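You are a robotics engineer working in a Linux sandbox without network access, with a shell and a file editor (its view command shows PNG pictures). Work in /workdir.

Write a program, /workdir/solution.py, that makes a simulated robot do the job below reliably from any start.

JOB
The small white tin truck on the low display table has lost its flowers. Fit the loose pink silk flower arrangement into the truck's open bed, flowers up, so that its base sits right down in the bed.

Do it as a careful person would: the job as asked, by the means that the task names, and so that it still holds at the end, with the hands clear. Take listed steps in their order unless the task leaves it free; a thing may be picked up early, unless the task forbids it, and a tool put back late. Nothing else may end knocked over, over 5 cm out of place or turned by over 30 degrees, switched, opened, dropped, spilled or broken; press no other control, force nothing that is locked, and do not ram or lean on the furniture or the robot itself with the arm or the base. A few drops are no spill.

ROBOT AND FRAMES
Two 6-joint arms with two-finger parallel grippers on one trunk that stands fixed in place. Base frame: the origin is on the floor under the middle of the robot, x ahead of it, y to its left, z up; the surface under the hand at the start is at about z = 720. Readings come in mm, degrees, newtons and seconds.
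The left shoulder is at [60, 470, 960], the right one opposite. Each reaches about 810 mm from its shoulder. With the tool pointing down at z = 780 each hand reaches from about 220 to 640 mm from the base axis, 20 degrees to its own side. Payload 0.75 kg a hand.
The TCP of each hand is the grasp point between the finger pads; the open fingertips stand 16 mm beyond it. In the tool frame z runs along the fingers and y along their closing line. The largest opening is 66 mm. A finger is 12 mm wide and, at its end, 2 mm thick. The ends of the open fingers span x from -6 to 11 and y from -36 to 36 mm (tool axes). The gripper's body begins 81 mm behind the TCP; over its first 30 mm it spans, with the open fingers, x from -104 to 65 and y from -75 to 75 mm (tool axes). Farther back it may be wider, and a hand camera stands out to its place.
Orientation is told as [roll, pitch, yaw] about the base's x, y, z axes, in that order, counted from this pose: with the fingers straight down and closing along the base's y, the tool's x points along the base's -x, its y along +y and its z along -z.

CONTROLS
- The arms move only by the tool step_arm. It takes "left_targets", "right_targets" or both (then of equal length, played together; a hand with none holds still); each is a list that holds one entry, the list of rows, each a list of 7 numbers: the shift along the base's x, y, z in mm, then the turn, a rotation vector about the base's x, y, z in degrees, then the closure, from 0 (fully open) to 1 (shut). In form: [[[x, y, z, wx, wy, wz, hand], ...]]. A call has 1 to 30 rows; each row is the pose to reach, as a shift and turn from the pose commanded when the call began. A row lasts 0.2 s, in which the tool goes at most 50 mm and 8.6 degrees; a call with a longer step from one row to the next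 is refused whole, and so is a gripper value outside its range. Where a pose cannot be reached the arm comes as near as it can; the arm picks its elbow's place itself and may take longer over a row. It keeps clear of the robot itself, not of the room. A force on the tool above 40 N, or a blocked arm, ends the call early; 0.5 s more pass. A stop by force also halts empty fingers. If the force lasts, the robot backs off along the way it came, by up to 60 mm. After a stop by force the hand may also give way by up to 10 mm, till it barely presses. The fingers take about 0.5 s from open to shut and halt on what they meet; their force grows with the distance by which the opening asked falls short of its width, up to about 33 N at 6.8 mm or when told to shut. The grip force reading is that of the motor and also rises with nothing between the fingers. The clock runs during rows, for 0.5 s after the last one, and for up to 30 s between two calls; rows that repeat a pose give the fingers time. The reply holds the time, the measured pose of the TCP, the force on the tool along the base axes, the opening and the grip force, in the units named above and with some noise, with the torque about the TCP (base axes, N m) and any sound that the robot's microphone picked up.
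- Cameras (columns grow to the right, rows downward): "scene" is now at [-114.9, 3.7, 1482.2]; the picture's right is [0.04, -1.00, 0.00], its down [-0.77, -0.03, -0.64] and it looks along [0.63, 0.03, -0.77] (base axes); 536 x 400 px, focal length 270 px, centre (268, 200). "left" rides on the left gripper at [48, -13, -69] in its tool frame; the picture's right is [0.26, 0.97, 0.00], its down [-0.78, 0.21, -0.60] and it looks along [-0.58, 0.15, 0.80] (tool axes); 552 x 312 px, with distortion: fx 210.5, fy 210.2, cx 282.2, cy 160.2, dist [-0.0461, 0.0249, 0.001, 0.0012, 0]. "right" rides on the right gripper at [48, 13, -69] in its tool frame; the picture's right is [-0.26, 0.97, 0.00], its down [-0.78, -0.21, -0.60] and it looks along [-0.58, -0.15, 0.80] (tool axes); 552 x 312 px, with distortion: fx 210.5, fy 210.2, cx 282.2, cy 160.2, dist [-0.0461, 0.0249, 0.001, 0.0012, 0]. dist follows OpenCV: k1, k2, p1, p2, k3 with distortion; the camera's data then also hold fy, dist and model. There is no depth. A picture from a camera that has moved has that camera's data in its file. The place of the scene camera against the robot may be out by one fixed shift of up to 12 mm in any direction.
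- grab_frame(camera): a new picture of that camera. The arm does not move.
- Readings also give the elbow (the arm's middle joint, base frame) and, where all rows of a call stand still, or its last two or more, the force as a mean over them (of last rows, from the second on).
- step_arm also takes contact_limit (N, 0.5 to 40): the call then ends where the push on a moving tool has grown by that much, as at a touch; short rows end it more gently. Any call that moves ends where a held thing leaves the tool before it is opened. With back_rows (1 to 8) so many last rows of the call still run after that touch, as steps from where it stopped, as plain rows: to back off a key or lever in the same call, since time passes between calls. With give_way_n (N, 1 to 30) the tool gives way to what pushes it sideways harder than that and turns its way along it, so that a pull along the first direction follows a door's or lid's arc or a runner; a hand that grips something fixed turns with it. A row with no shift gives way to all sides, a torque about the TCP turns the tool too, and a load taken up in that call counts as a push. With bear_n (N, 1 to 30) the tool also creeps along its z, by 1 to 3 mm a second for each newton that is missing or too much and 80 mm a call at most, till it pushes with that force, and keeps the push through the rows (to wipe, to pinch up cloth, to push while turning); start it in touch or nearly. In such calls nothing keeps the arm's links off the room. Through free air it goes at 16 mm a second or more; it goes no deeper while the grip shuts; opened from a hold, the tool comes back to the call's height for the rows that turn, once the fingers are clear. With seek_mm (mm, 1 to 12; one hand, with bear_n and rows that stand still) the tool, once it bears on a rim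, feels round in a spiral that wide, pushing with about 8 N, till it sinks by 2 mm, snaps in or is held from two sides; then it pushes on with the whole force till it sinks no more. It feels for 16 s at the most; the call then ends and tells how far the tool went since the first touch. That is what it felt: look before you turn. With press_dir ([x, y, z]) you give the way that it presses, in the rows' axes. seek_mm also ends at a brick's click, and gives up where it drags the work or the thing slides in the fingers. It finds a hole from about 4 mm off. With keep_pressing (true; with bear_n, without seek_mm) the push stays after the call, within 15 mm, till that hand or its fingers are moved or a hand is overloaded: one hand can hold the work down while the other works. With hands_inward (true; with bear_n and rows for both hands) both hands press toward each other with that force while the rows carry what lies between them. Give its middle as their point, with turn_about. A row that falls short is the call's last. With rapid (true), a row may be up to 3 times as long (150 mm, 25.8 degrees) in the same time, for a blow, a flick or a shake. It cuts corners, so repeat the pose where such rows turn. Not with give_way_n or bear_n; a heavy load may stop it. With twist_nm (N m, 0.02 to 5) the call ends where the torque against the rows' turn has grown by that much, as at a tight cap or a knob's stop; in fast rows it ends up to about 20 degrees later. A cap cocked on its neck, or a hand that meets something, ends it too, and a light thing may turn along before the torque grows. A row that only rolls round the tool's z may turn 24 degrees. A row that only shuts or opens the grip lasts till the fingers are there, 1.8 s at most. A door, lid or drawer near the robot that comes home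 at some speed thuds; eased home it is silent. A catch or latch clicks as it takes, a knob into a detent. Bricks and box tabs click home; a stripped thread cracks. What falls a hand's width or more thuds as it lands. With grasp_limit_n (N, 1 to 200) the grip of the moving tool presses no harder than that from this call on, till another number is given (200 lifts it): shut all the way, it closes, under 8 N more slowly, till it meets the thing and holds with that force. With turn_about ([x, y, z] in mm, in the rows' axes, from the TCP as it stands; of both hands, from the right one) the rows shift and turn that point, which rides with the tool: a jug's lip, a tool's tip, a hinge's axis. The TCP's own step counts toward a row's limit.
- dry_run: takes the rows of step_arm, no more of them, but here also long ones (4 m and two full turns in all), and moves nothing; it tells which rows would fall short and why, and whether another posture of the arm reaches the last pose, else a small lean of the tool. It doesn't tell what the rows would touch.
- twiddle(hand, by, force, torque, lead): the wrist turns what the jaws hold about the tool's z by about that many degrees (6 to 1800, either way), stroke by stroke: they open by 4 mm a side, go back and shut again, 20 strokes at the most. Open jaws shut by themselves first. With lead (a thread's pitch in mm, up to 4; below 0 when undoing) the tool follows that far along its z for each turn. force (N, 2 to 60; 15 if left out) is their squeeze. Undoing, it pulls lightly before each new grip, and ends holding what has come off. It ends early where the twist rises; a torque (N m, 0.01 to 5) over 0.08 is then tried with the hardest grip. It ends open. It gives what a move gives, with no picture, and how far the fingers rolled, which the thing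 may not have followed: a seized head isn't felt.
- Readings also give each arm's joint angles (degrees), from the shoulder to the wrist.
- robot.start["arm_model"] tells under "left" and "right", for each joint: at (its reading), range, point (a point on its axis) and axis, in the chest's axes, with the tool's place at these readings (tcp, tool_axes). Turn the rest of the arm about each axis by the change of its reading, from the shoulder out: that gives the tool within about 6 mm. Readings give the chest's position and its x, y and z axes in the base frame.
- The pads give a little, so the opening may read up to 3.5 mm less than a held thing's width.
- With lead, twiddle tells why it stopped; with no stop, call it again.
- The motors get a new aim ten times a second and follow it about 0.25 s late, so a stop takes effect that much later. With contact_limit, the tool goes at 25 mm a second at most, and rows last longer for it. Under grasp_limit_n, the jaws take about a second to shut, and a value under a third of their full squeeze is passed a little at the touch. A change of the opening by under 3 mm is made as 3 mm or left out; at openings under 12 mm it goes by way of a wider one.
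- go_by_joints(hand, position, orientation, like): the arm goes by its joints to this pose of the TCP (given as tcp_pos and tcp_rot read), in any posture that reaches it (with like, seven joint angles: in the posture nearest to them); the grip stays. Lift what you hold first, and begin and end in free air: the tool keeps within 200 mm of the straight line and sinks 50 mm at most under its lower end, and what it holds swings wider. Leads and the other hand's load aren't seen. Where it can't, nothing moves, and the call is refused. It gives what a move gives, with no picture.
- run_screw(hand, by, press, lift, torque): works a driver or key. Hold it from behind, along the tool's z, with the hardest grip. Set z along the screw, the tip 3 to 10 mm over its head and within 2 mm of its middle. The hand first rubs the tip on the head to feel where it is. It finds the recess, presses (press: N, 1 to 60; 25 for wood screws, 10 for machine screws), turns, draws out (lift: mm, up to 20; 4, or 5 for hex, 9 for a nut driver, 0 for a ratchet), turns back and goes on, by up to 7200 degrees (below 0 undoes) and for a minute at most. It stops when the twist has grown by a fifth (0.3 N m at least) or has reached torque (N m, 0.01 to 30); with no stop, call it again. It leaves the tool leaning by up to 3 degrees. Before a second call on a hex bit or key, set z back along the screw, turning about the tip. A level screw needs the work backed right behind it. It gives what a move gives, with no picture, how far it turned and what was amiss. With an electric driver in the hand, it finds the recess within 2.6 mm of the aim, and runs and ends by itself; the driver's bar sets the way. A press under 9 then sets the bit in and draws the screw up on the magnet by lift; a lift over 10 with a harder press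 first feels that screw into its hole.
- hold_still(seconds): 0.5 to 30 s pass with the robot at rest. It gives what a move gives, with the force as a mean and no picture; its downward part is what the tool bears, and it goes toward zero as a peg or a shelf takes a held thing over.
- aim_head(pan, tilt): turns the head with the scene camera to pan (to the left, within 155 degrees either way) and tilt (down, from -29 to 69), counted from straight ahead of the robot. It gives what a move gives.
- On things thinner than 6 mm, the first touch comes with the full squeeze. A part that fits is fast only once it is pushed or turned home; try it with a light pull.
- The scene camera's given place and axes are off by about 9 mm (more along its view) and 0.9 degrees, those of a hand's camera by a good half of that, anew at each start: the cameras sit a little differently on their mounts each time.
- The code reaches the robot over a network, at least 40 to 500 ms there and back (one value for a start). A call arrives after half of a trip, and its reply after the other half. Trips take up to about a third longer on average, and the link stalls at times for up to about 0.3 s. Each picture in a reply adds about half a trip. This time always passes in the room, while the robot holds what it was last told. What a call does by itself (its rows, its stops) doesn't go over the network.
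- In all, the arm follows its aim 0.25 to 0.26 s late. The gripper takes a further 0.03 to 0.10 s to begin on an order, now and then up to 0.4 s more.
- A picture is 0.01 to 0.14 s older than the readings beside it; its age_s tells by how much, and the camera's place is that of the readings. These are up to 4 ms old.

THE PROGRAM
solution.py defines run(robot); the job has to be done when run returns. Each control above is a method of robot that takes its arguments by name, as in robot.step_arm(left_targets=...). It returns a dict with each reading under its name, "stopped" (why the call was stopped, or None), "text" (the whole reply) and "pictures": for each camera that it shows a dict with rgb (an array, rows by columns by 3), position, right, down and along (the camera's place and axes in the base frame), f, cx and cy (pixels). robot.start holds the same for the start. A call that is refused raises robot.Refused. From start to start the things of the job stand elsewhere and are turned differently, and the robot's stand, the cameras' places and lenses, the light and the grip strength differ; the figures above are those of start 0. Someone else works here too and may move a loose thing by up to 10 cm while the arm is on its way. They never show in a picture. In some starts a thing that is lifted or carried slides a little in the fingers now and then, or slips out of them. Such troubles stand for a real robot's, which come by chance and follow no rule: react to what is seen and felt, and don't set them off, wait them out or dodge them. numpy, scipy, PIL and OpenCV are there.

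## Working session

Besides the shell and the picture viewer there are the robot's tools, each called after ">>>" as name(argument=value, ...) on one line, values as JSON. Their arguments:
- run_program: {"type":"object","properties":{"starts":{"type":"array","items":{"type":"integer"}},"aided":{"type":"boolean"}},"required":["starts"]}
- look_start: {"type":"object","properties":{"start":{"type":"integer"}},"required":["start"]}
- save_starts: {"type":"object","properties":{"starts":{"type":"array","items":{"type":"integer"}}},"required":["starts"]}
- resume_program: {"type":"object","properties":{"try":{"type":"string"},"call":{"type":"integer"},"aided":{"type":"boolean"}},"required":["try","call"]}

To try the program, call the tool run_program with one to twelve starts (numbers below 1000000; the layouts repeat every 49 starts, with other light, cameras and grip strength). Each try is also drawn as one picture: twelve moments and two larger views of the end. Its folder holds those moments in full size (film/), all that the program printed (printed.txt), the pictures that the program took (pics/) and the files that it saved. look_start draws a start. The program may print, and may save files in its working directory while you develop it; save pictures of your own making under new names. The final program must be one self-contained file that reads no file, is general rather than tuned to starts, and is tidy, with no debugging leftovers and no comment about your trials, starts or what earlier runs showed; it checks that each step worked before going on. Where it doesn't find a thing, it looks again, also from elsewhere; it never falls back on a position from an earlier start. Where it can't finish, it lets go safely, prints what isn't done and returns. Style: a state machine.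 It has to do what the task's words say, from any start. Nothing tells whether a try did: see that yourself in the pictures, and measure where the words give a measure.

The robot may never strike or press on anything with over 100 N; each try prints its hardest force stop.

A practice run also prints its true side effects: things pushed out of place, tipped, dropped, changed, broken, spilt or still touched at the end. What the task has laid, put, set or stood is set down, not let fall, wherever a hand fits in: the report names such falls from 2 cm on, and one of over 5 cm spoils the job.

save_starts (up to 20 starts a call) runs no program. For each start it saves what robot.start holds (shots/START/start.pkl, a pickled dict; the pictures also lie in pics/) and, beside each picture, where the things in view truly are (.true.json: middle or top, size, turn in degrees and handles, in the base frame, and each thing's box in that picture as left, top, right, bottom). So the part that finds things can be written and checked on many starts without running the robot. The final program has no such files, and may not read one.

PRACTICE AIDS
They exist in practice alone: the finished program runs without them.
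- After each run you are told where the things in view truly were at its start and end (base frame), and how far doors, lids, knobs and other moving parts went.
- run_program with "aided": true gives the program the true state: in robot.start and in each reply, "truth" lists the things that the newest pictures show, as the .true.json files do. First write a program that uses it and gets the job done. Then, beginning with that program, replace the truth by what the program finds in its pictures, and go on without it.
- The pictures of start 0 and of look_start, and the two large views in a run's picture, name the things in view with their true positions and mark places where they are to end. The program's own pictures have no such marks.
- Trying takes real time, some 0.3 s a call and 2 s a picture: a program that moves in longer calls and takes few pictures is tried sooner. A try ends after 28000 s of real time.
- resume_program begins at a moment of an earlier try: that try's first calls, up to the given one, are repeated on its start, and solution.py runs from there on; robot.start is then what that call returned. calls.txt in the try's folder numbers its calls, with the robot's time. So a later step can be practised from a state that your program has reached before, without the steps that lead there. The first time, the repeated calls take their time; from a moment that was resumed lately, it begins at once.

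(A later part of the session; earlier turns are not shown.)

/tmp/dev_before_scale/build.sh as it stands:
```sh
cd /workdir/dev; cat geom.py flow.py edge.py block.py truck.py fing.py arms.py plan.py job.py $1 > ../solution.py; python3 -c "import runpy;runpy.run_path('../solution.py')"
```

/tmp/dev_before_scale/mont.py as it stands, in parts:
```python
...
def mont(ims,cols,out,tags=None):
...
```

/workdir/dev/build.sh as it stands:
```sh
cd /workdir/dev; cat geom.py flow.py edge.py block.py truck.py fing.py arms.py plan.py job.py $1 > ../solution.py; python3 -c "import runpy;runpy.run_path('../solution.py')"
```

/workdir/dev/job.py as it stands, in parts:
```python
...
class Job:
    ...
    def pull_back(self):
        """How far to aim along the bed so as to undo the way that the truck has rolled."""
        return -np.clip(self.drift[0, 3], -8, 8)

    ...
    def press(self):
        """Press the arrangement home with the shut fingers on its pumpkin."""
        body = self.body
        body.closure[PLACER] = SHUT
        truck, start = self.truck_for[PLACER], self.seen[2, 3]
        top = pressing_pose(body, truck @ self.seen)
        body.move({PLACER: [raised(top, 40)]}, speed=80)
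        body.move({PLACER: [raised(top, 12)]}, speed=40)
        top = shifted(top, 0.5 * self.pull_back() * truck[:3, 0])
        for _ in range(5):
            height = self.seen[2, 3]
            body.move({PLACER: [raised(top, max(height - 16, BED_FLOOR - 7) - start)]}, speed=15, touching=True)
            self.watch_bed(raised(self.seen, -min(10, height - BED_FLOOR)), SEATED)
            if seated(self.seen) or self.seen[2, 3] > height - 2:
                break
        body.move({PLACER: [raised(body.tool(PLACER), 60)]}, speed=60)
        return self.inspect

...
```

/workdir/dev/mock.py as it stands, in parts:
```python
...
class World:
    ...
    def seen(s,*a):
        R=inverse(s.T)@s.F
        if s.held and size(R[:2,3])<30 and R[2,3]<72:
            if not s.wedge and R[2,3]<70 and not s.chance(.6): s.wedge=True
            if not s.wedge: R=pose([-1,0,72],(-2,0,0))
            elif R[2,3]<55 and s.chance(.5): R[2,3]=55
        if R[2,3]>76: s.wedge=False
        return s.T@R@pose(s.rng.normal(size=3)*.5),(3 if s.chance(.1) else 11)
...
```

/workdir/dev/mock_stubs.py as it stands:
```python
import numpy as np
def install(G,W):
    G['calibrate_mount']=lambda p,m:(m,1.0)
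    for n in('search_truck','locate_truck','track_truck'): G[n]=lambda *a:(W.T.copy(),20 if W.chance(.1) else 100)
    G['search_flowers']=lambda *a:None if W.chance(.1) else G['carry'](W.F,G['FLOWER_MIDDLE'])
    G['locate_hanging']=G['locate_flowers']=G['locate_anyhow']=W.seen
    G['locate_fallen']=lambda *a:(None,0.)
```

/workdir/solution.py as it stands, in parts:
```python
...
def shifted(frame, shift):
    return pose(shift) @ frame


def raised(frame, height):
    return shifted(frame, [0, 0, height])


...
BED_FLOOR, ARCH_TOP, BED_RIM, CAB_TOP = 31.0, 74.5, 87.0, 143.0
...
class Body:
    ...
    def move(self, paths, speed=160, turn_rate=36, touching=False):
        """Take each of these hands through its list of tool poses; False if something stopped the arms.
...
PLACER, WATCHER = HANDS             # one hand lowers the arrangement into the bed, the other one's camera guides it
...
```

```bash
cd /workdir; sed -n 470,922p solution.py
```

```text
TRUCK_MARKS = with_left_side([
    (STEP, UP, [(42, -39.6, 86.7), (-56.7, -39.6, 86.7), (-56.7, 0, 86.7)]),           # rim
    (STEP, RIGHT, wheel(REAR_AXLE)), (STEP, RIGHT, wheel(177.6)),
    (STEP, RIGHT, [(120, -39.5, 97.8), (69, -39.5, 97.8)]),                             # window
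    (STEP, RIGHT, [(67.9, -42, 100), (67.9, -42, 135.1), (112, -42, 135.1)]),
    (SEAM, RIGHT, [(57.9, -42, 34), (57.9, -42, 83)]),                                  # door
    (SEAM, RIGHT, [(134, -42, 60), (134, -42, 94)]),
    (SEAM, RIGHT, [(75, -43.4, 84.3), (88, -43.4, 84.3)]),
    (SEAM, RIGHT, [(152, -38.7, 82.4), (198, -38.7, 82.4)]),                            # hood
    (STEP, RIGHT, [(40, -61.7, 24.6), (135, -61.7, 24.6)]),                             # running board
    (SEAM, REAR, [(56.7, 0, 135.5), (56.7, -38, 135.5)]),                               # cab
    (CORNER, REAR, [(56.7, -41.8, 93), (56.7, -41.8, 130)]),
    (STEP, REAR, [(-59.3, 0, 70.1), (-59.3, -15, 70.1), (-59.3, -15, 61.5)]),           # price label
    (SEAM, REAR, [(-59.3, 0, 54.1), (-59.3, -11, 54.1)]),
    (STEP, REAR, [(-59.3, 0, 27), (-59.3, -40, 27)]),                                   # tailgate
    (CORNER, REAR, [(-59.3, -42.3, 45), (-59.3, -42.3, 83)]),
])
TRUCK_TOP = with_left_side([
    (CORNER, UP, [(-45, -62, 53), (28, -62, 53)]), (CORNER, UP, [(148, -62, 53), (212, -62, 53)]),   # fenders
    (CORNER, UP, [(60, 0, 143), (60, -40, 143), (117, -40, 143), (117, 0, 143)]),                    # roof
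])
TRUCK = Edges(TRUCK_MARKS, 4)
TRUCK_ROUGHLY = Edges(TRUCK_MARKS + TRUCK_TOP, 12)
CLEAR_TRUCK = 70                    # a score that makes a wider search needless


def best_truck(view, guesses, reach):
    slid = itertools.islice(slide_edges(view, TRUCK_ROUGHLY, guesses, reach), 10)
    frame, _ = best(fit_edges(view, TRUCK, guess, (4, 3, 2, 1.5)) for guess in slid)
    return (None, 0.0) if frame is None else fit_edges(view, TRUCK, frame, (2, 1.5))


def search_truck(view, table):
    """Look for the truck in the whole picture, wherever an arm could reach it on the table."""
    height, width = view.grey.shape
    pixels = np.mgrid[20:width:40, 20:height:40].reshape(2, -1).T
    places = view.at_height(pixels, table + TRUCK_MIDDLE[2])
    places = places[(places[:, 0] > 200) & (size(places[:, :2], axis=1) < 750)]
    guesses = (upright(place, yaw) @ pose(-TRUCK_MIDDLE) for place in places for yaw in range(-180, 180, 9))
    frame, score = best_truck(view, guesses, 22)
    if frame is None:
        return None, 0.0
    middle = view.at_height(view.project(carry(frame, TRUCK_MIDDLE)), table + TRUCK_MIDDLE[2])[0]
    return upright(middle, yaw_of(frame)) @ pose(-TRUCK_MIDDLE), score


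def locate_truck(view, frame):
    """Look for the truck near this pose."""
    middle = carry(frame, TRUCK_MIDDLE)
    sight = middle - view.eye
    guesses = (pose(middle + farther * sight, roll * unit(sight)) @ upright(np.zeros(3), yaw) @ pose(-middle) @ frame
               for farther in (-0.1, -0.05, 0, 0.05, 0.1) for roll in (-5, 0, 5) for yaw in (-10, -5, 0, 5, 10))
    return best_truck(view, guesses, 48)


def track_truck(view, frame):
    """Like locate_truck, but quick where the truck is nearly where it is expected."""
    fit = fit_edges(view, TRUCK, frame, (3, 2, 1.5))
    if fit[1] < CLEAR_TRUCK:
        fit = best([fit, best_truck(view, [frame], 30)])
    return fit if fit[1] >= CLEAR_TRUCK else best([fit, locate_truck(view, frame)])


# ---------------------------------------------------------------- the fingers in the hand's picture

# Outline of an open finger's end in the tool frame; the other finger is its mirror image in y.
FINGER = np.array([[13.6, 41.4, -5.0], [10.7, 32.2, 12.2], [0.9, 31.9, 11.7], [-5.2, 33.6, -5.0]])


def outline(corners, count=10):
    """Points along a chain of corners, and the chain's direction at each."""
    along = np.linspace(0.15, 0.85, count)[:, None]
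    points = [a + along * (b - a) for a, b in zip(corners[:-1], corners[1:])]
    return np.concatenate(points), np.repeat(unit(np.diff(corners, axis=0)), count, axis=0)


def snap_to_steps(image, pixels, normals, reach):
    """The strongest rise of brightness along each normal: its pixel and its height."""
    steps = np.arange(-reach - 1.5, reach + 1.51, 0.25)
    profile = sample(image, pixels[:, None] + steps[:, None] * normals[:, None])
    rise, steps = profile[:, 6:] - profile[:, :-6], steps[3:-3]
    top = rise.max(1, keepdims=True)
    weight = np.maximum(rise - 0.6 * top, 0) * (np.abs(steps - steps[rise.argmax(1), None]) < 1.6) + 1e-9
    return pixels + normals * ((weight * steps).sum(1) / weight.sum(1))[:, None], top[:, 0]


def calibrate_mount(picture, mount):
    """The camera's pose in the tool frame, from the open fingers' outline, and the share of it that is seen."""
    view = View(picture, mount)
    sides = outline(FINGER[::-1]), outline(FINGER * [1, -1, 1])
    points, tangents = (np.concatenate(part) for part in zip(*sides))
    shifts = np.array(list(itertools.product(np.arange(-18, 18.1, 1.2), repeat=3)))
    pixels, normals = across(view, points + shifts[:, None], tangents)
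    contrast = sample(view.log_grey, pixels + 2 * normals) - sample(view.log_grey, pixels - 2 * normals)
    tool = pose(shifts[np.clip(contrast, -0.3, 0.6).sum(1).argmax()])
    for reach in (3, 2):
        pixels, normals = across(view, carry(tool, points), tangents)
        found, rise = snap_to_steps(view.rgb.mean(2), pixels, normals, reach)
        clear = rise > 10
        misfit = lambda f: ((view.project(carry(f, points)) - found) * normals).sum(1)[clear]
        tool = adjust(tool, np.zeros(3), misfit, [5, 5, 5, 0.1, 0.1, 0.1], 0.5)
    return inverse(tool) @ mount, np.sum(np.abs(misfit(tool)) < 1) / len(points)


# ---------------------------------------------------------------- the arms

HANDS = ("left", "right")
OTHER = dict(zip(HANDS, HANDS[::-1]))
OPEN, AJAR, SHUT = 0.0, 0.55, 1.0
SHOULDER = np.array([60.0, -470.0, 960.0])          # the right one; the left arm is reckoned as its mirror image
MIRROR = {"left": np.diag([1.0, -1, 1, 1]), "right": np.eye(4)}
UPPER_ARM, FOREARM, WRIST_TO_TCP, ELBOW_CRANK = 305.9, 300.0, 199.7, 11.23
JOINT_LOW, JOINT_HIGH = np.array([-100, -95, 24, -110, 12, -165]), np.array([120, 66, 165, 110, 120, 165])
JOINT_PLAY = np.array([0.16, 1.22, 0.6, 0.15, 0.3, 0.2])      # how far friction lets each joint trail its aim
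DOWN = pose(turn=np.diag([-1.0, 1.0, -1.0]))
QUARTER = Rotation.from_euler("y", 90, degrees=True)


def pointing(position, heading, lean):
    """A tool pose whose fingers lean from straight down toward the heading, with the camera behind them."""
    return upright(position, heading) @ pose(turn=(0, -lean, 0)) @ DOWN


def joints_for(hand, tool):
    """The six joint angles that put the tool there; the arm is stretched where that is too far."""
    tool = MIRROR[hand] @ tool @ MIRROR[hand]
    wrist = tool[:3, 3] - WRIST_TO_TCP * tool[:3, 2] - SHOULDER
    span = np.clip(size(wrist), 50, UPPER_ARM + FOREARM - 0.01)
    base = np.degrees(np.arctan2(wrist[1], wrist[0]))
    rise = np.degrees(np.arctan2(wrist[2], size(wrist[:2])))
    at_shoulder = np.degrees(np.arccos((UPPER_ARM ** 2 + span ** 2 - FOREARM ** 2) / (2 * UPPER_ARM * span)))
    at_elbow = np.degrees(np.arccos((UPPER_ARM ** 2 + FOREARM ** 2 - span ** 2) / (2 * UPPER_ARM * FOREARM)))
    shoulder, elbow = 90 - ELBOW_CRANK - rise - at_shoulder, 180 + ELBOW_CRANK - at_elbow
    forearm = Rotation.from_euler("ZY", [base, shoulder + elbow - 90], degrees=True)
    in_forearm = forearm.inv() * Rotation.from_matrix(tool[:3, :3]) * QUARTER.inv()
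    return np.r_[base, shoulder, elbow, in_forearm.as_euler("XYX", degrees=True)]


def tool_at(hand, joints):
    base, shoulder, elbow = joints[:3]
    upper = Rotation.from_euler("ZY", [base, shoulder + ELBOW_CRANK - 90], degrees=True)
    forearm = Rotation.from_euler("ZY", [base, shoulder + elbow - 90], degrees=True)
    axes = (forearm * Rotation.from_euler("XYX", joints[3:], degrees=True) * QUARTER).as_matrix()
    position = SHOULDER + upper.apply([UPPER_ARM, 0, 0]) + forearm.apply([FOREARM, 0, 0]) + WRIST_TO_TCP * axes[:, 2]
    return MIRROR[hand] @ pose(position, axes) @ MIRROR[hand]


def leeway(hand, tool):
    """By how many degrees the tightest joint stays inside its comfortable range; below 0 if out of reach."""
    joints = joints_for(hand, tool)
    return min((joints - JOINT_LOW).min(), (JOINT_HIGH - joints).min())


def route(hand, stops, speed, turn_rate):
    """Tool poses 0.2 s apart on straight lines through the stops, starting and ending gently."""
    joints = np.array([joints_for(hand, stop) for stop in stops])
    places = np.array([stop[:3, 3] for stop in stops])
    times = np.maximum(size(np.diff(places, axis=0), axis=1) / speed,
                       size(np.diff(joints[:, [0, 3, 4, 5]], axis=0), axis=1) / turn_rate)
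    times = np.r_[0, np.cumsum(times + 1e-3)]
    share = np.linspace(0, 1, int(times[-1] / 0.2) + 3)[1:]
    moments = times[-1] * np.minimum(share * (0.6 + share * (2.05 - 1.65 * share)), 1)
    between = interp1d(times, np.c_[places, joints], axis=0)(moments)
    return [pose(row[:3], tool_at(hand, row[3:])[:3, :3]) for row in between]


def row_steps(start, goal):
    """Poses on the way to the goal, no farther apart than a row may step."""
    shift, turn = np.split(step_between(start, goal), 2)
    count = int(max(size(shift) / 48, size(turn) / 8.2)) + 1
    return [pose(start[:3, 3] + share * shift, pose(turn=share * turn)[:3, :3] @ start[:3, :3])
            for share in np.arange(1, count + 1) / count]


class Body:
    """The robot with its latest readings.

    The hands truly stand some degrees off their readings, so tool poses here include what the pictures have shown
    of that bias. Moves are aimed from the measured pose and lead each joint by its play."""

    def __init__(self, robot):
        self.robot = robot
        self.reading = robot.start
        self.closure = dict.fromkeys(HANDS, OPEN)
        self.lead = {hand: np.zeros(6) for hand in HANDS}
        self.bias = {hand: np.eye(3) for hand in HANDS}
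        self.mount, self.mount_trust = {}, {}
        for hand in HANDS:
            picture = robot.start["pictures"][hand]
            self.mount[hand], self.mount_trust[hand] = inverse(self.tool(hand)) @ View(picture).frame, 0.5
            self.check_mount(hand, picture)

    def check_mount(self, hand, picture):
        if self.mount_trust[hand] < 0.9 and self.closure[hand] == OPEN:
            mount, trust = calibrate_mount(picture, self.mount[hand])
            if trust > self.mount_trust[hand]:
                self.mount[hand], self.mount_trust[hand] = mount, trust

    def tool_read(self, hand):
        turn = Rotation.from_euler("xyz", self.reading[hand + "_tcp_rot"], degrees=True)
        return pose(self.reading[hand + "_tcp_pos"], turn.as_matrix()) @ DOWN

    def tool(self, hand):
        return turned(self.tool_read(hand), self.bias[hand])

    def gap(self, hand):
        return self.reading[hand + "_finger_gap"]

    def reaches(self, hand, *tools, spare=2):
        return all(leeway(hand, turned(tool, self.bias[hand].T)) >= spare for tool in tools)

    def look(self, camera):
        picture = self.robot.grab_frame(camera=camera)["pictures"][camera]
        if camera not in HANDS:
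            return View(picture)
        self.check_mount(camera, picture)
        return View(picture, self.tool(camera) @ self.mount[camera])

    def learn_bias(self, hand, seen, yaw=None):
        """Take up the bias shown by a thing that stands level (at that yaw); gives the thing's corrected pose."""
        turn = upright(np.zeros(3), yaw_of(seen) if yaw is None else yaw)[:3, :3] @ seen[:3, :3].T
        self.bias[hand] = turn @ self.bias[hand]
        tcp = self.tool(hand)[:3, 3]
        return pose(tcp, turn) @ shifted(seen, -tcp)

    def send(self, rows):
        targets = {hand + "_targets": [[[*map(float, row), self.closure[hand]] for row in rows[hand]]] for hand in rows}
        self.reading = self.robot.step_arm(**targets)
        return not self.reading["stopped"]

    def set_fingers(self, hand, closure):
        self.closure[hand] = closure
        self.send({hand: np.zeros((2, 6))})

    def aims_through(self, hand, goals, speed, turn_rate):
        """The poses to aim at row by row, from the present one on, and the joints' angles and leads in the end."""
        stops = [self.tool_read(hand)] + [turned(goal, self.bias[hand].T) for goal in goals]
        joints, lead = joints_for(hand, stops[0]), self.lead[hand]
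        aims = [tool_at(hand, joints + lead)]
        for tool in route(hand, stops, speed, turn_rate):
            joints, before = joints_for(hand, tool), joints
            lead = np.clip(lead + 8 * (joints - before), -JOINT_PLAY, JOINT_PLAY)
            aims += row_steps(aims[-1], tool_at(hand, joints + lead))
        return aims, joints, lead

    def move(self, paths, speed=160, turn_rate=36, touching=False):
        """Take each of these hands through its list of tool poses; False if something stopped the arms.

        What a joint falls short is made up for by the next move, unless the hand is meant to be touching."""
        plans = {hand: self.aims_through(hand, goals, speed, turn_rate) for hand, goals in paths.items()}
        count = max(len(aims) for aims, _, _ in plans.values())
        for first in range(0, count - 1, 30):
            rows = slice(first, min(first + 31, count))
            parts = {hand: (aims + aims[-1:] * count)[rows] for hand, (aims, _, _) in plans.items()}
            if not self.send({hand: [step_between(part[0], aim) for aim in part[1:]] for hand, part in parts.items()}):
                self.lead.update({hand: np.zeros(6) for hand in paths})
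                return False
        for hand, (_, joints, lead) in plans.items():
            short = joints - joints_for(hand, self.tool_read(hand))
            if not touching:
                short = np.clip(lead + short, -JOINT_PLAY, JOINT_PLAY) - lead
            self.lead[hand] = lead + np.where(short * lead < 0, 0.3 * short, short)
        return True

    def settle(self, hand, goal):
        """Go slowly to this pose, and again while the hand comes to rest beside it; False if it doesn't get there."""
        for tolerance in (2, 3, 3.5, 4.5):
            self.move({hand: [goal]}, speed=40, turn_rate=12)
            error = size(step_between(self.tool(hand), goal))
            if not tolerance < error < 14:
                break
        return error < 6


# ---------------------------------------------------------------- planning

TABLE = 720.0
PLATFORM_EDGE = 180.0               # the robot's own platform reaches this far over the table
# The arrangement is held by its upright fern, the only part that is both narrow and firm.
FERN = np.array([-36.8, 1.0, 120.5])
FERN_FORWARD = np.array([0.95, -0.32, 0.0])
# Grips on the fern, best first: the hand's heading, its lean that way and, if any, its lean to the side.
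PLACING_GRIPS = [(-19, 10), (-19, 15), (-19, 20), (-19, 0), (-19, 26)]
FAR_GRIP = (-19, 33)
GRIPS = [*PLACING_GRIPS, (161, 0), (161, -10), (161, 10), (-19, -10), (161, -20), (161, -27), FAR_GRIP,
         (161, 20), (161, 27), (161, 33), *itertools.product((-19, 161), (0, 26), (8, -8))]
PUMPKIN_TOP = np.array([0.0, -6.0, 126.0])          # the firm place to press on, nearly over the wheel arches
PLACER, WATCHER = HANDS             # one hand lowers the arrangement into the bed, the other one's camera guides it
FOOTPRINT = np.array([(x, side * y, 0) for side in (1, -1) for x, y in
                      [(-87, 10), (-82, 35), (-70, 60), (-45, 68), (-20, 72), (15, 68), (45, 62), (70, 60), (93, 52)]])
# Poses of the arrangement in the truck's frame.
ARRIVAL = pose([-22, 0, BED_RIM + 33])
HOVER = pose([1.0, -1.0, BED_RIM + 13])
BRINK = pose([2.0, -1.5, BED_RIM + 7])
SEATED = pose([0.5, 0, BED_FLOOR])
RESTING = [SEATED, pose([0, 0, 58]), pose([0, -3, 69], (-8, -4, 0)), pose([0, 3, 69], (8, -4, 0))]
BED_MIDDLE = np.array([-10.0, 0.0, BED_RIM + 10])
GRIPPER_BODY = np.array(list(itertools.product((-104, -50, 0, 65), (-60, 0, 60), (-81, -111))))
SKIM = 16.0                         # how high it is carried while it is moved about on the table

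Plan = namedtuple("Plan", "hand grip path into_bed")


def grip_pose(heading, lean, side=0):
    """The tool's pose in the arrangement's frame: fingertips at the fern's foot, pads across its thickest part."""
    return pointing(FERN, heading, lean) @ pose(turn=(side, 0, 0)) @ pose([-5, 0, -12])


def pressing_pose(body, flowers):
    """The placer's pose with the tips of its shut fingers on the pumpkin, as upright as its reach allows."""
    tools = [pointing(carry(flowers, PUMPKIN_TOP), yaw_of(flowers) - 19, lean) @ pose([-3, 0, -16])
             for lean in range(10, 41, 5)]
    return next((tool for tool in tools if body.reaches(PLACER, raised(tool, 40), raised(tool, -40))), tools[-1])


def bearing(hand, place):
    """The heading from that arm's shoulder to the place."""
    x, y = (place - carry(MIRROR[hand], SHOULDER))[:2]
    return np.degrees(np.arctan2(y, x))


def parking(hand):
    place = carry(MIRROR[hand], [300, -350, 1060])
    return pointing(place, bearing(hand, place), 0)


def facing(body, hand, tool, target, distance):
    """The tool moved, without turning, to where its camera has the target ahead of the fingertips."""
    mount = body.mount[hand]
    sight = mount[:3, :3] @ unit(np.array([0, -0.33, 1]))
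    return pose(target, tool[:3, :3]) @ pose(-distance * sight - mount[:3, 3])


def vantages(body, hand, target, headings, leans, distances):
    """Tool poses within reach that show the target."""
    tools = (facing(body, hand, pointing(target, heading, lean), target, distance)
             for distance, lean, heading in itertools.product(distances, leans, headings))
    return (tool for tool in tools if body.reaches(hand, tool, spare=6))


def hands_apart(tool, *others):
    """The least distance between the grippers' bodies' middles."""
    return min(size(carry(tool, [0, 0, -110]) - carry(other, [0, 0, -110])) for other in others)


def clearances(flowers, truck):
    """How far the arrangement's outline stays from the truck and from the platform; below 0 where they overlap."""
    points = carry(flowers, FOOTPRINT)
    beyond = np.abs(carry(inverse(truck), points)[:, :2] - [88, 0]) - [150, 64]
    from_truck = size(np.maximum(beyond, 0), axis=1) + np.minimum(beyond.max(1), 0)
    return np.array([from_truck.min(), points[:, 0].min() - PLATFORM_EDGE])


def way_to_bed(flowers, truck):
    """The arrangement's poses on the way up and over the bed, coming from behind the cab and past the platform."""
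    start = inverse(truck) @ flowers
    (x, y, z), yaw, height = start[:3, 3], yaw_of(start), ARRIVAL[2, 3]
    above = truck @ upright([x, y, max(z, height - 12)], yaw)
    beside = truck @ upright([min(x, -30), np.clip(y, -110, 110), height], yaw / 2)
    beside[0, 3] += max(15 - clearances(beside, truck)[1], 0)
    return [above, beside, truck @ ARRIVAL]


def plan_placing(body, flowers, truck, grips=PLACING_GRIPS, farthest=255):
    """A plan to take the arrangement straight into the bed, if that is a short way that the placer can go."""
    start = inverse(truck) @ flowers
    if abs(yaw_of(start)) > 55 or start[0, 3] > 60 or size(start[:2, 3]) > farthest:
        return None
    path = way_to_bed(flowers, truck)
    stops = [raised(flowers, 55), flowers, *path, truck @ HOVER, truck @ SEATED]
    for spare, grip in itertools.product((9, 2), itertools.starmap(grip_pose, grips)):
        if body.reaches(PLACER, *(stop @ grip for stop in stops), spare=spare):
            return Plan(PLACER, grip, path, True)
    return None


def staging_spots(body, flowers, truck):
    """Poses on the table near the truck from which the placer can take the arrangement into the bed; best first."""
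    spots = []
    for x, y, yaw in itertools.product(range(-220, 61, 10), range(-220, 221, 20), range(-45, 46, 15)):
        spot = truck @ upright([x, y, 0], yaw)
        spot[2, 3] = flowers[2, 3]
        room = clearances(spot, truck).min()
        cost = size([x, y]) + abs(yaw) + 0.2 * size(spot[:3, 3] - flowers[:3, 3]) - 2 * min(room, 55)
        spots.append((cost, room, spot))
    spots.sort(key=lambda entry: entry[0])
    for least_room, margin in ((35, 28), (30, 22), (30, 12), (22, 0)):
        for _, room, spot in spots:
            beyond = shifted(spot, upright(np.zeros(3), bearing(PLACER, spot[:3, 3]))[:3, 0] * margin)
            if room >= least_room and plan_placing(body, beyond, truck) and plan_placing(body, spot, truck):
                yield spot


def skimming_ways(flowers, spot, truck):
    """Paths just over the table from the arrangement's pose to the spot that keep clear of the truck."""
    turn = wrapped(yaw_of(spot) - yaw_of(flowers))
    least = np.min([(25, 25), clearances(flowers, truck) - 4, clearances(spot, truck) - 1], axis=0)
    away = unit((flowers[:3, 3] - carry(truck, TRUCK_MIDDLE)) * [1, 1, 0])
    for detour, angle in itertools.product((0, 30, 60), (turn, turn - 360 * np.sign(turn))):
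        shares = np.linspace(0, 1, max(6, int(abs(angle) / 20) + 2))
        path = [upright(flowers[:3, 3] + share * (spot - flowers)[:3, 3] + detour * np.sin(np.pi * share) * away,
                        yaw_of(flowers) + share * angle) for share in shares]
        if abs(angle) < 240 and all((clearances(stop, truck) >= least).all() for stop in path):
            yield path


def plan_staging(body, flowers, truck, hands):
    """A plan to move the arrangement along the table to a staging spot."""
    picks = [(hand, grip) for hand in hands for grip in itertools.starmap(grip_pose, GRIPS)
             if body.reaches(hand, flowers @ grip, raised(flowers, 55) @ grip)]
    for spot in staging_spots(body, flowers, truck) if picks else ():
        for path, (hand, grip) in itertools.product(skimming_ways(flowers, spot, truck), picks):
            if body.reaches(hand, *(raised(stop, SKIM) @ grip for stop in path[::-1]), raised(spot, 55) @ grip):
                return Plan(hand, grip, path, False)
    return None


def watch_places(body, truck, placer_tools):
    """Poses from which the watcher sees the bed and keeps clear of the placer; best first."""
    for heading in yaw_of(truck) + np.array([55, 64, 47, 72, 40]):
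        tools = vantages(body, WATCHER, carry(truck, BED_MIDDLE), [heading], (40, 45, 50), (305, 330, 360, 390))
        yield from itertools.islice((tool for tool in tools if hands_apart(tool, *placer_tools) > 222), 1)


def standby(watch, placer_tools):
    """The watcher's pose swung aside about its shoulder till it is well out of the placer's way."""
    swung = (upright(SHOULDER, -swing) @ shifted(watch, -SHOULDER) for swing in range(0, 61, 5))
    return next((tool for tool in swung if hands_apart(tool, *placer_tools) > 280), parking(WATCHER))


def clears_truck(tool, truck):
    """Whether the gripper's body stays off the truck."""
    x, y, z = carry(inverse(truck) @ tool, GRIPPER_BODY).T
    return not ((x > -70) & (x < 245) & (np.abs(y) < 72) & (z < np.where(x < 48, BED_RIM, CAB_TOP) + 5)).any()


def righting_way(body, hand, fallen, truck, lean):
    """Tool poses that press the fallen block's upper side down and back, so that it rolls onto its foot."""
    touch = carry(fallen, [0, BLOCK[1] / 2, 19])
    frame = upright([*touch[:2], truck[2, 3]], yaw_of(fallen @ inverse(tipped(FALLEN_TILT))))
    height = touch[2] - truck[2, 3]
    tips = carry(frame, [(-10, 0, height + 90), (9, 0, height + 20), (-20, 0, 38), (-50, 0, 45), (-75, 0, 160)])
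    for side, swing in itertools.product((0, 15, -15, 30, -30), (0, 180)):
        axes = (frame @ pose(turn=(side, -lean, 0)) @ upright(np.zeros(3), swing) @ DOWN)[:3, :3]
        tools = [pose(tip, axes) @ pose([-3, 0, -16]) for tip in tips]
        if body.reaches(hand, *tools) and all(clears_truck(tool, truck) for tool in tools):
            return tools
    return None


# ---------------------------------------------------------------- the job
```

```bash
cd /workdir; python3 - <<'E'
p='dev/job.py'
s=open(p).read()
old='''        top = shifted(top, 0.5 * self.pull_back() * truck[:3, 0])
        for _ in range(5):
            height = self.seen[2, 3]
            body.move({PLACER: [raised(top, max(height - 16, BED_FLOOR - 7) - start)]}, speed=15, touching=True)
'''
new='''        top = shifted(top, 0.5 * self.pull_back() * truck[:3, 0])
        deepest = BED_FLOOR - 4 - 3 * min(self.visits["press"], 4)
        for _ in range(5):
            height = self.seen[2, 3]
            body.move({PLACER: [raised(top, max(height - 16, deepest) - start)]}, speed=15, touching=True)
'''
assert old in s
s=s.replace(old,new)
s=s.replace('"""Press the arrangement home with the shut fingers on its pumpkin."""','"""Press the arrangement home with the shut fingers on its pumpkin, each time a little harder."""')
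open(p,'w').write(s)
E
sh dev/build.sh; cd dev; timeout 500 python3 mock.py 0 10 2>&1 | tail -8; cd ..; grep -n "truth\|print(\|open(" solution.py; cp solution.py dev/solution_final1.py; ls runs | tail -3
```

```text
Traceback (most recent call last):
  File "/workdir/dev/mock.py", line 66, in <module>
    for seed in range(int(sys.argv[1]),int(sys.argv[2])): tot+=trial(seed,float(sys.argv[3]))
                                                                                ~~~~~~~~^^^
IndexError: list index out of range
1419:        print("Not done: fitting the flowers into the truck's bed, because", reason)
062_start188
062_start189
062_start243
```

```bash
cd /workdir/dev; timeout 500 python3 mock.py 0 10 1 2>&1 | tail -12; cd ..; cmp solution.py dev/solution_final1.py
```

```text
{'survey': 12, 'sight_truck': 12, 'look': 30, 'choose': 30, 'approach': 42, 'grasp': 42, 'stage': 10, 'lift': 13, 'carry_over': 10, 'align': 12, 'descend': 11, 'enter': 17, 'tip_in': 14, 'lean': 14, 'wedge': 13, 'lower': 10, 'inspect': 19, 'press': 6, 'finish': 10, 'recover': 6}
```

>>> run_program(starts=[1000,1001,1002,1003,1004,1005,1006,1007,1008,1009,1010,1011])

```text
start 1000: the program ran to its end; ended at 208 s after 86 calls; force stops 0; side effects: none; picture: runs/063_start1000/film.png
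truly, at the start (base frame, mm): small silk flower arrangement middle [300.0, -154.0, 793.0], turned 40.0 degrees; third top-shelf truck bed top [467.0, 100.0, 751.0], turned 0.0 degrees; third top-shelf truck rear wheels middle [458.0, 100.0, 747.0], turned to 0.0 degrees (shut 0.0, open 360.0); small tin truck middle [555.0, 100.0, 804.0], turned 0.0 degrees
truly, at the end (base frame, mm): small silk flower arrangement middle [475.0, 107.0, 825.0], turned -2.0 degrees; third top-shelf truck bed top [474.0, 107.0, 751.0], turned -2.0 degrees; navy ceramic pumpkin middle [578.0, 518.0, 814.0], turned -93.0 degrees; third top-shelf truck rear wheels middle [465.0, 108.0, 747.0], turned to 16.8 degrees (shut 0.0, open 360.0)
truly, parts that move: third top-shelf truck rear wheels turns from 0 (shut) to 360 (open) degrees: 0 at the start, -1.7 to 19.7 on the way, 16.8 at the end; third top-shelf truck front wheels turns from 0 (shut) to 360 (open) degrees: 0 at the start, -0.6 to 23.9 on the way, 21 at the end

start 1001: the program ran to its end; ended at 188 s after 70 calls; force stops 0; side effects: none; picture: runs/063_start1001/film.png
truly, at the start (base frame, mm): small silk flower arrangement middle [474.0, -145.0, 793.0], turned -20.0 degrees; third top-shelf truck bed top [467.0, 50.0, 751.0], turned 0.0 degrees; third top-shelf truck rear wheels middle [458.0, 50.0, 747.0], turned to 0.0 degrees (shut 0.0, open 360.0); small tin truck middle [555.0, 50.0, 804.0], turned 0.0 degrees; boxwood sprig middle [747.0, -227.0, 740.0], turned 0.0 degrees
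truly, at the end (base frame, mm): small silk flower arrangement middle [475.0, 54.0, 825.0], turned -1.0 degrees; navy ceramic pumpkin middle [578.0, 468.0, 814.0], turned -93.0 degrees
truly, parts that move: third top-shelf truck rear wheels turns from 0 (shut) to 360 (open) degrees: 0 at the start, -3.4 to 10.6 on the way, 10.6 at the end; third top-shelf truck front wheels turns from 0 (shut) to 360 (open) degrees: 0 at the start, -4.6 to 19.1 on the way, 19.1 at the end

start 1002: the program ran to its end; ended at 216 s after 79 calls; force stops 0; side effects: none; picture: runs/063_start1002/film.png
truly, at the start (base frame, mm): small silk flower arrangement middle [401.0, -128.0, 793.0], turned -9.0 degrees; third top-shelf truck bed top [467.0, 50.0, 751.0], turned 0.0 degrees; third top-shelf truck rear wheels middle [458.0, 50.0, 747.0], turned to 0.0 degrees (shut 0.0, open 360.0); small tin truck middle [555.0, 50.0, 804.0], turned 0.0 degrees
truly, at the end (base frame, mm): small silk flower arrangement middle [480.0, 52.0, 825.0], turned -1.0 degrees; navy ceramic pumpkin middle [578.0, 468.0, 814.0], turned -93.0 degrees
truly, parts that move: third top-shelf truck rear wheels turns from 0 (shut) to 360 (open) degrees: 0 at the start, -1.9 to 26.7 on the way, 22.1 at the end; third top-shelf truck front wheels turns from 0 (shut) to 360 (open) degrees: 0 at the start, 0 to 29.2 on the way, 24.6 at the end

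start 1003: the program ran to its end; ended at 186 s after 75 calls; force stops 0; side effects: none; picture: runs/063_start1003/film.png
truly, at the start (base frame, mm): small silk flower arrangement middle [354.0, -78.0, 793.0], turned 24.0 degrees; third top-shelf truck bed top [467.0, 100.0, 751.0], turned 0.0 degrees; third top-shelf truck rear wheels middle [458.0, 100.0, 747.0], turned to 0.0 degrees (shut 0.0, open 360.0); small tin truck middle [555.0, 100.0, 804.0], turned 0.0 degrees; boxwood sprig middle [747.0, -177.0, 740.0], turned 0.0 degrees; navy ceramic pumpkin middle [578.0, 518.0, 814.0], turned -93.0 degrees
truly, at the end (base frame, mm): small silk flower arrangement middle [478.0, 111.0, 825.0], turned -3.0 degrees; navy ceramic pumpkin middle [578.0, 518.0, 814.0], turned -93.0 degrees; third top-shelf truck rear wheels middle [467.0, 112.0, 747.0], turned to 21.5 degrees (shut 0.0, open 360.0)
truly, parts that move: third top-shelf truck rear wheels turns from 0 (shut) to 360 (open) degrees: 0 at the start, -1.6 to 26.3 on the way, 21.5 at the end; third top-shelf truck front wheels turns from 0 (shut) to 360 (open) degrees: 0 at the start, 0 to 32 on the way, 27.4 at the end

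start 1004: the program ran to its end; ended at 170 s after 83 calls; force stops 0; side effects: none; picture: runs/063_start1004/film.png
truly, at the start (base frame, mm): small silk flower arrangement middle [422.0, -181.0, 793.0], turned -66.0 degrees; third top-shelf truck bed top [517.0, 50.0, 751.0], turned 0.0 degrees; third top-shelf truck rear wheels middle [508.0, 50.0, 747.0], turned to 0.0 degrees (shut 0.0, open 360.0); small tin truck middle [605.0, 50.0, 804.0], turned 0.0 degrees; third top-shelf truck front wheels middle [695.0, 50.0, 747.0], turned to 0.0 degrees (shut 0.0, open 360.0)
truly, at the end (base frame, mm): small silk flower arrangement middle [531.0, 54.0, 825.0], turned -1.0 degrees; navy ceramic pumpkin middle [628.0, 468.0, 814.0], turned -93.0 degrees
truly, parts that move: third top-shelf truck rear wheels turns from 0 (shut) to 360 (open) degrees: 0 at the start, -4 to 20.5 on the way, 20 at the end; third top-shelf truck front wheels turns from 0 (shut) to 360 (open) degrees: 0 at the start, -2.7 to 22.8 on the way, 22.4 at the end

start 1005: the program ran to its end; ended at 188 s after 84 calls; force stops 0; side effects: none; picture: runs/063_start1005/film.png
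truly, at the start (base frame, mm): small silk flower arrangement middle [363.0, -194.0, 793.0], turned -31.0 degrees; third top-shelf truck bed top [417.0, 50.0, 751.0], turned 0.0 degrees; third top-shelf truck rear wheels middle [408.0, 50.0, 747.0], turned to 0.0 degrees (shut 0.0, open 360.0); small tin truck middle [505.0, 50.0, 804.0], turned 0.0 degrees; boxwood sprig middle [697.0, -227.0, 740.0], turned 0.0 degrees
truly, at the end (base frame, mm): small silk flower arrangement middle [427.0, 55.0, 825.0], turned -1.0 degrees; navy ceramic pumpkin middle [528.0, 468.0, 814.0], turned -93.0 degrees; candle lid middle [734.0, 330.0, 1059.0], turned -92.0 degrees; jar candle middle [734.0, 330.0, 1004.0], turned -92.0 degrees; candle lid middle [742.0, 430.0, 1059.0], turned -88.0 degrees
truly, parts that move: third top-shelf truck rear wheels turns from 0 (shut) to 360 (open) degrees: 0 at the start, -0.3 to 32.9 on the way, 11 at the end; third top-shelf truck front wheels turns from 0 (shut) to 360 (open) degrees: 0 at the start, 0 to 36.5 on the way, 14.6 at the end

start 1006: the program ran to its end; ended at 246 s after 78 calls; force stops 0; side effects: none; picture: runs/063_start1006/film.png
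truly, at the start (base frame, mm): small silk flower arrangement middle [433.0, -260.0, 793.0], turned 163.0 degrees; third top-shelf truck bed top [467.0, 0.0, 751.0], turned 0.0 degrees; third top-shelf truck rear wheels middle [458.0, 0.0, 747.0], turned to 0.0 degrees (shut 0.0, open 360.0); small tin truck middle [555.0, 0.0, 804.0], turned 0.0 degrees; boxwood sprig middle [747.0, -277.0, 740.0], turned 0.0 degrees
truly, at the end (base frame, mm): small silk flower arrangement middle [478.0, 11.0, 825.0], turned -3.0 degrees; third top-shelf truck bed top [476.0, 11.0, 751.0], turned -3.0 degrees; navy ceramic pumpkin middle [578.0, 418.0, 814.0], turned -93.0 degrees
truly, parts that move: third top-shelf truck rear wheels turns from 0 (shut) to 360 (open) degrees: 0 at the start, -4.2 to 22.1 on the way, 21.9 at the end; third top-shelf truck front wheels turns from 0 (shut) to 360 (open) degrees: 0 at the start, -1.9 to 27.2 on the way, 27 at the end

start 1007: the program ran to its end; ended at 193 s after 72 calls; force stops 0; side effects: none; picture: runs/063_start1007/film.png
truly, at the start (base frame, mm): small silk flower arrangement middle [329.0, -121.0, 793.0], turned 15.0 degrees; third top-shelf truck bed top [467.0, 100.0, 751.0], turned 0.0 degrees; third top-shelf truck rear wheels middle [458.0, 100.0, 747.0], turned to 0.0 degrees (shut 0.0, open 360.0); small tin truck middle [555.0, 100.0, 804.0], turned 0.0 degrees; third top-shelf truck front wheels middle [645.0, 100.0, 747.0], turned to 0.0 degrees (shut 0.0, open 360.0)
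truly, at the end (base frame, mm): small silk flower arrangement middle [476.0, 109.0, 825.0], turned -3.0 degrees; navy ceramic pumpkin middle [578.0, 518.0, 814.0], turned -93.0 degrees; third top-shelf truck rear wheels middle [466.0, 110.0, 747.0], turned to 16.3 degrees (shut 0.0, open 360.0)
truly, parts that move: third top-shelf truck rear wheels turns from 0 (shut) to 360 (open) degrees: 0 at the start, -6.1 to 16.3 on the way, 16.3 at the end; third top-shelf truck front wheels turns from 0 (shut) to 360 (open) degrees: 0 at the start, -6.1 to 20.9 on the way, 20.9 at the end

start 1008: the program ran to its end; ended at 169 s after 70 calls; force stops 0; side effects: none; picture: runs/063_start1008/film.png
truly, at the start (base frame, mm): small silk flower arrangement middle [300.0, -179.0, 793.0], turned -163.0 degrees; third top-shelf truck bed top [417.0, 50.0, 751.0], turned 0.0 degrees; small tin truck middle [505.0, 50.0, 804.0], turned 0.0 degrees; third top-shelf truck front wheels middle [595.0, 50.0, 747.0], turned to 0.0 degrees (shut 0.0, open 360.0); boxwood sprig middle [697.0, -227.0, 740.0], turned 0.0 degrees; jar candle middle [734.0, 330.0, 1004.0], turned -92.0 degrees; candle lid middle [734.0, 330.0, 1059.0], turned -92.0 degrees; navy ceramic pumpkin middle [528.0, 468.0, 814.0], turned -93.0 degrees; candle lid middle [724.0, 340.0, 849.0], turned -124.0 degrees; jar candle middle [724.0, 340.0, 794.0], turned -124.0 degrees
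truly, at the end (base frame, mm): small silk flower arrangement middle [430.0, 53.0, 825.0], turned -1.0 degrees; third top-shelf truck bed top [426.0, 54.0, 751.0], turned -1.0 degrees; navy ceramic pumpkin middle [528.0, 468.0, 814.0], turned -93.0 degrees; candle lid middle [734.0, 330.0, 1059.0], turned -92.0 degrees; jar candle middle [734.0, 330.0, 1004.0], turned -92.0 degrees; candle lid middle [742.0, 430.0, 1059.0], turned -88.0 degrees
truly, parts that move: third top-shelf truck front wheels turns from 0 (shut) to 360 (open) degrees: 0 at the start, -1.3 to 23.6 on the way, 23.2 at the end; third top-shelf truck rear wheels turns from 0 (shut) to 360 (open) degrees: 0 at the start, -3.2 to 21.2 on the way, 20.6 at the end

start 1009: the program ran to its end; ended at 175 s after 70 calls; force stops 0; side effects: none; picture: runs/063_start1009/film.png
truly, at the start (base frame, mm): small silk flower arrangement middle [337.0, -78.0, 793.0], turned 91.0 degrees; third top-shelf truck bed top [467.0, 100.0, 751.0], turned 0.0 degrees; third top-shelf truck rear wheels middle [458.0, 100.0, 747.0], turned to 0.0 degrees (shut 0.0, open 360.0); small tin truck middle [555.0, 100.0, 804.0], turned 0.0 degrees
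truly, at the end (base frame, mm): small silk flower arrangement middle [477.0, 106.0, 825.0], turned -2.0 degrees; third top-shelf truck bed top [475.0, 106.0, 751.0], turned -2.0 degrees; navy ceramic pumpkin middle [578.0, 518.0, 814.0], turned -93.0 degrees; third top-shelf truck rear wheels middle [466.0, 106.0, 747.0], turned to 18.8 degrees (shut 0.0, open 360.0)
truly, parts that move: third top-shelf truck rear wheels turns from 0 (shut) to 360 (open) degrees: 0 at the start, -2.9 to 21.7 on the way, 18.8 at the end; third top-shelf truck front wheels turns from 0 (shut) to 360 (open) degrees: 0 at the start, 0 to 26.8 on the way, 23.9 at the end

start 1010: the program ran to its end; ended at 140 s after 66 calls; force stops 0; side effects: none; picture: runs/063_start1010/film.png
truly, at the start (base frame, mm): small silk flower arrangement middle [470.0, -151.0, 793.0], turned -39.0 degrees; third top-shelf truck bed top [467.0, 50.0, 751.0], turned 0.0 degrees; third top-shelf truck rear wheels middle [458.0, 50.0, 747.0], turned to 0.0 degrees (shut 0.0, open 360.0); small tin truck middle [555.0, 50.0, 804.0], turned 0.0 degrees
truly, at the end (base frame, mm): small silk flower arrangement middle [474.0, 62.0, 825.0], turned -4.0 degrees; navy ceramic pumpkin middle [578.0, 468.0, 814.0], turned -93.0 degrees
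truly, parts that move: third top-shelf truck rear wheels turns from 0 (shut) to 360 (open) degrees: 0 at the start, -4.1 to 27.5 on the way, 5.6 at the end; third top-shelf truck front wheels turns from 0 (shut) to 360 (open) degrees: 0 at the start, 0 to 37.5 on the way, 19 at the end

start 1011: the program ran to its end; ended at 426 s after 232 calls; force stops 0; side effects: none; picture: runs/063_start1011/film.png
truly, at the start (base frame, mm): small silk flower arrangement middle [391.0, -163.0, 793.0], turned 112.0 degrees; third top-shelf truck bed top [467.0, 50.0, 751.0], turned 0.0 degrees; third top-shelf truck rear wheels middle [458.0, 50.0, 747.0], turned to 0.0 degrees (shut 0.0, open 360.0); small tin truck middle [555.0, 50.0, 804.0], turned 0.0 degrees
truly, at the end (base frame, mm): small silk flower arrangement middle [479.0, 66.0, 825.0], turned -5.0 degrees; navy ceramic pumpkin middle [578.0, 468.0, 814.0], turned -93.0 degrees
truly, parts that move: third top-shelf truck rear wheels turns from 0 (shut) to 360 (open) degrees: 0 at the start, -2.9 to 27.8 on the way, 22.9 at the end; third top-shelf truck front wheels turns from 0 (shut) to 360 (open) degrees: 0 at the start, -1.3 to 32.7 on the way, 27.2 at the end
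```

```bash
cd /workdir; for d in runs/063_*; do echo "== $d printed: $(cat $d/printed.txt | wc -c)"; done; ls runs/063_start1011; head -20 runs/063_start1011/calls.txt | cut -c1-260; grep -il "thud\|left the tool\|leaves" runs/063_*/calls.txt
```

```text
== runs/063_start1000 printed: 0
== runs/063_start1001 printed: 0
== runs/063_start1002 printed: 0
== runs/063_start1003 printed: 0
== runs/063_start1004 printed: 0
== runs/063_start1005 printed: 0
== runs/063_start1006 printed: 0
== runs/063_start1007 printed: 0
== runs/063_start1008 printed: 0
== runs/063_start1009 printed: 0
== runs/063_start1010 printed: 0
== runs/063_start1011 printed: 0
calls.txt
film
film.png
pics
printed.txt
solution.py
1 5.4 s step_arm
2 5.4 s grab_frame
3 9.2 s step_arm
4 9.3 s grab_frame
5 12.2 s step_arm
6 15.0 s step_arm
7 15.1 s grab_frame
8 17.6 s step_arm
9 17.7 s grab_frame
10 26.2 s step_arm
11 26.2 s grab_frame
12 36.4 s step_arm
13 38.8 s step_arm
14 38.9 s grab_frame
15 40.8 s step_arm
16 42.5 s step_arm
17 43.7 s step_arm
18 46.5 s step_arm
19 47.5 s step_arm
20 48.7 s step_arm
```

View /workdir/runs/063_start1011/film.png

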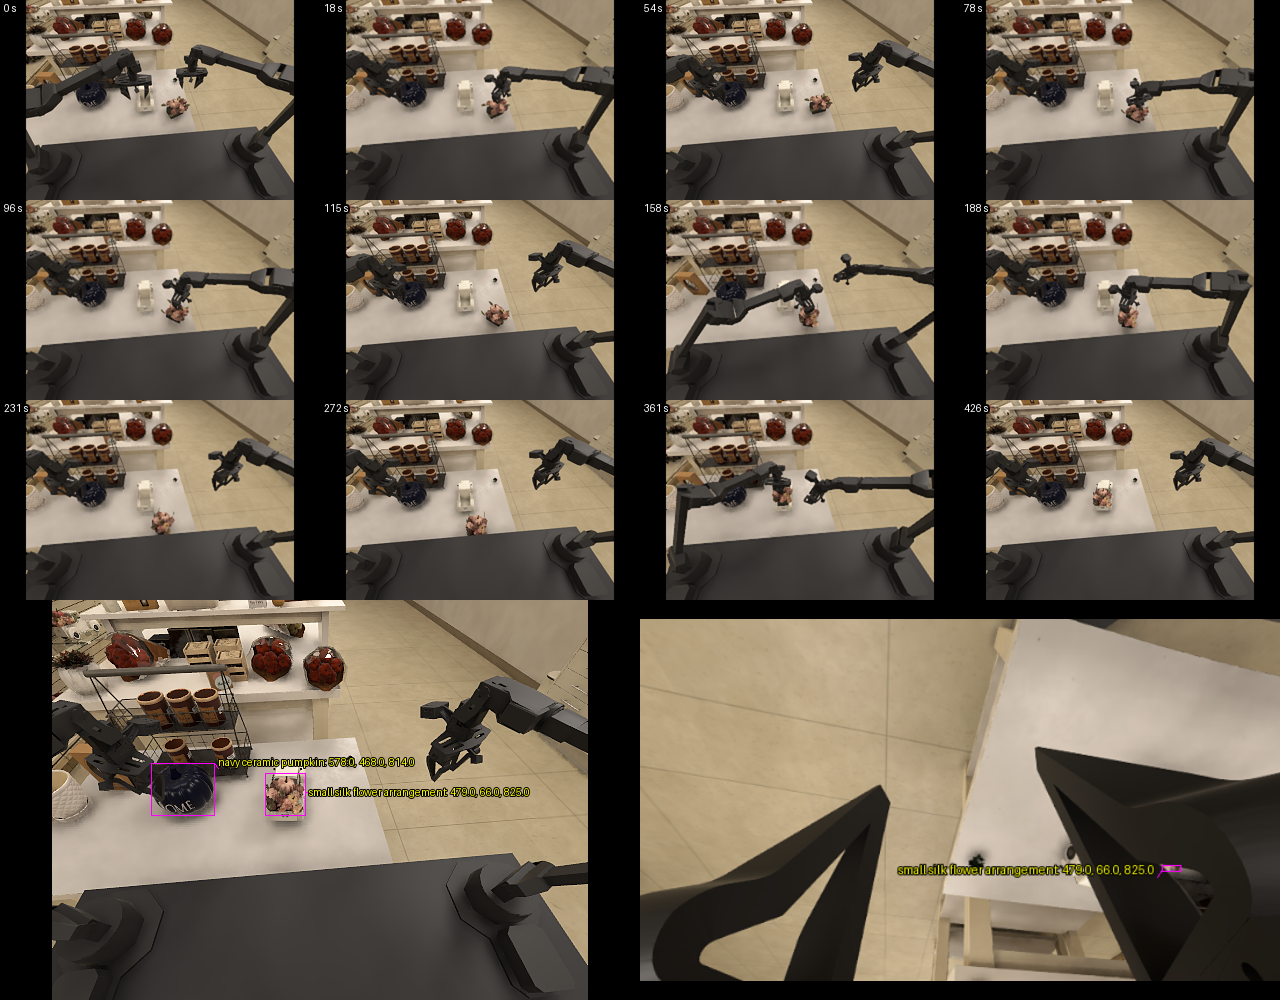

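```bash
cd /workdir; for d in runs/063_*; do echo "$d: $(ls $d/pics/*.png | sed 's/.*_//; s/.png//' | cut -c1 | tr -d '\n')"; done; ls runs/063_start1011/pics | head -8; cat runs/063_start1011/pics/$(ls runs/063_start1011/pics | grep json | sed -n 6p); cat dev/mont.py; ls runs/063_start1011/film
```

```text
runs/063_start1000: lrsslrrrrlllrrrrrrrrrrrrrrrrrr
runs/063_start1001: lrsslrrrrllrrrrrrrrrrrrrrr
runs/063_start1002: lrsslrrllslrrllrrrrrrrrrrrrrr
runs/063_start1003: lrsslrrrrrllrrrrrrrrrrrrrrrr
runs/063_start1004: lrsslrrrrllsrlllrrrrrrrrrrrr
runs/063_start1005: lrsslrrrrllrrrrrrrrrrrrrrrrrrrrrr
runs/063_start1006: lrsslrrrrllrrrrrrrrrrrrrrrrrr
runs/063_start1007: lrsslrrrrllrrrrrrrrrrrrrrrrr
runs/063_start1008: lrsslrrrrrllrrrrrrrrrrrrrr
runs/063_start1009: lrsslrrrrllrrrrrrrrrrrrrrr
runs/063_start1010: lrsslrrrllrrrrrrrrrrrrrrrrrrr
runs/063_start1011: lrsslrrrrslrrrslrrrslrrrrllslrrllslrrlllslrrlllrrrrrrrrrrrrrrrrrrr
000_left.json
000_left.png
000_right.json
000_right.png
000_scene.json
000_scene.png
003_scene.json
003_scene.png
{"position": [291.5, -103.9, 1039.3], "right": [-0.664, 0.7409, 0.101], "down": [0.43, 0.2678, 0.8621], "along": [0.6117, 0.6158, -0.4965], "f": 210.5, "cx": 282.2, "cy": 160.2, "fy": 210.2, "dist": [-0.0461, 0.0249, 0.001, 0.0012, 0], "model": "radial", "age_s": 0.112}import sys,pickle,numpy as np,cv2
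def mont(ims,cols,out,tags=None):
    h=max(i.shape[0] for i in ims);w=max(i.shape[1] for i in ims)
    rows=(len(ims)+cols-1)//cols
    W=np.zeros((rows*h,cols*w,3),np.uint8)
    for k,i in enumerate(ims):
        i=np.ascontiguousarray(i)
        if i.ndim==2: i=np.dstack([i]*3)
        if tags: cv2.putText(i,str(tags[k]),(4,16),0,0.55,(0,255,255),2)
        W[k//cols*h:k//cols*h+i.shape[0],k%cols*w:k%cols*w+i.shape[1]]=i
    cv2.imwrite(out,W[:,:,::-1])
if __name__=='__main__':
    L=pickle.load(open(sys.argv[1]+'/log.pkl','rb'))
    idx=[i for i,l in enumerate(L) if l['cam']!='scene']
    if len(sys.argv)>2: idx=eval(sys.argv[2])
    mont([L[i]['pic']['rgb'][::-1,::-1].copy() for i in idx],int(sys.argv[3]) if len(sys.argv)>3 else 4,'/tmp/a.png',[f"{i} {L[i]['tag']}" for i in idx])
00_0s.png
01_18s.png
02_54s.png
03_78s.png
04_96s.png
05_115s.png
06_158s.png
07_188s.png
08_231s.png
09_272s.png
10_361s.png
11_426s.png
```

```bash
cd /workdir; cat > dev/pm.py <<'E'
import sys,glob,cv2,numpy as np,os
from mont import mont
d=sys.argv[1]; fs=sorted(glob.glob(d+'/pics/*.png'))
sel=eval(sys.argv[2]) if len(sys.argv)>2 else range(len(fs))
ims=[];tags=[]
for i in sel:
    im=cv2.imread(fs[i])[:,:,::-1]
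    if 'scene' in fs[i]: im=cv2.resize(im[90:290,130:484],(368,208))
    else: im=cv2.resize(im[::-1,::-1],(368,208))
    ims.append(im.copy());tags.append(os.path.basename(fs[i])[:-4])
mont(ims,int(sys.argv[3]) if len(sys.argv)>3 else 5,'/tmp/a.png',tags)
E
cd dev; python3 pm.py ../runs/063_start1011 "[3,6,7,8,9,12,13,14,17,18,19,22,23,24,25,26,27,28,31,32,33,34,37,38,39,40,41,44,45,46]"
```

```text
(no output)
```

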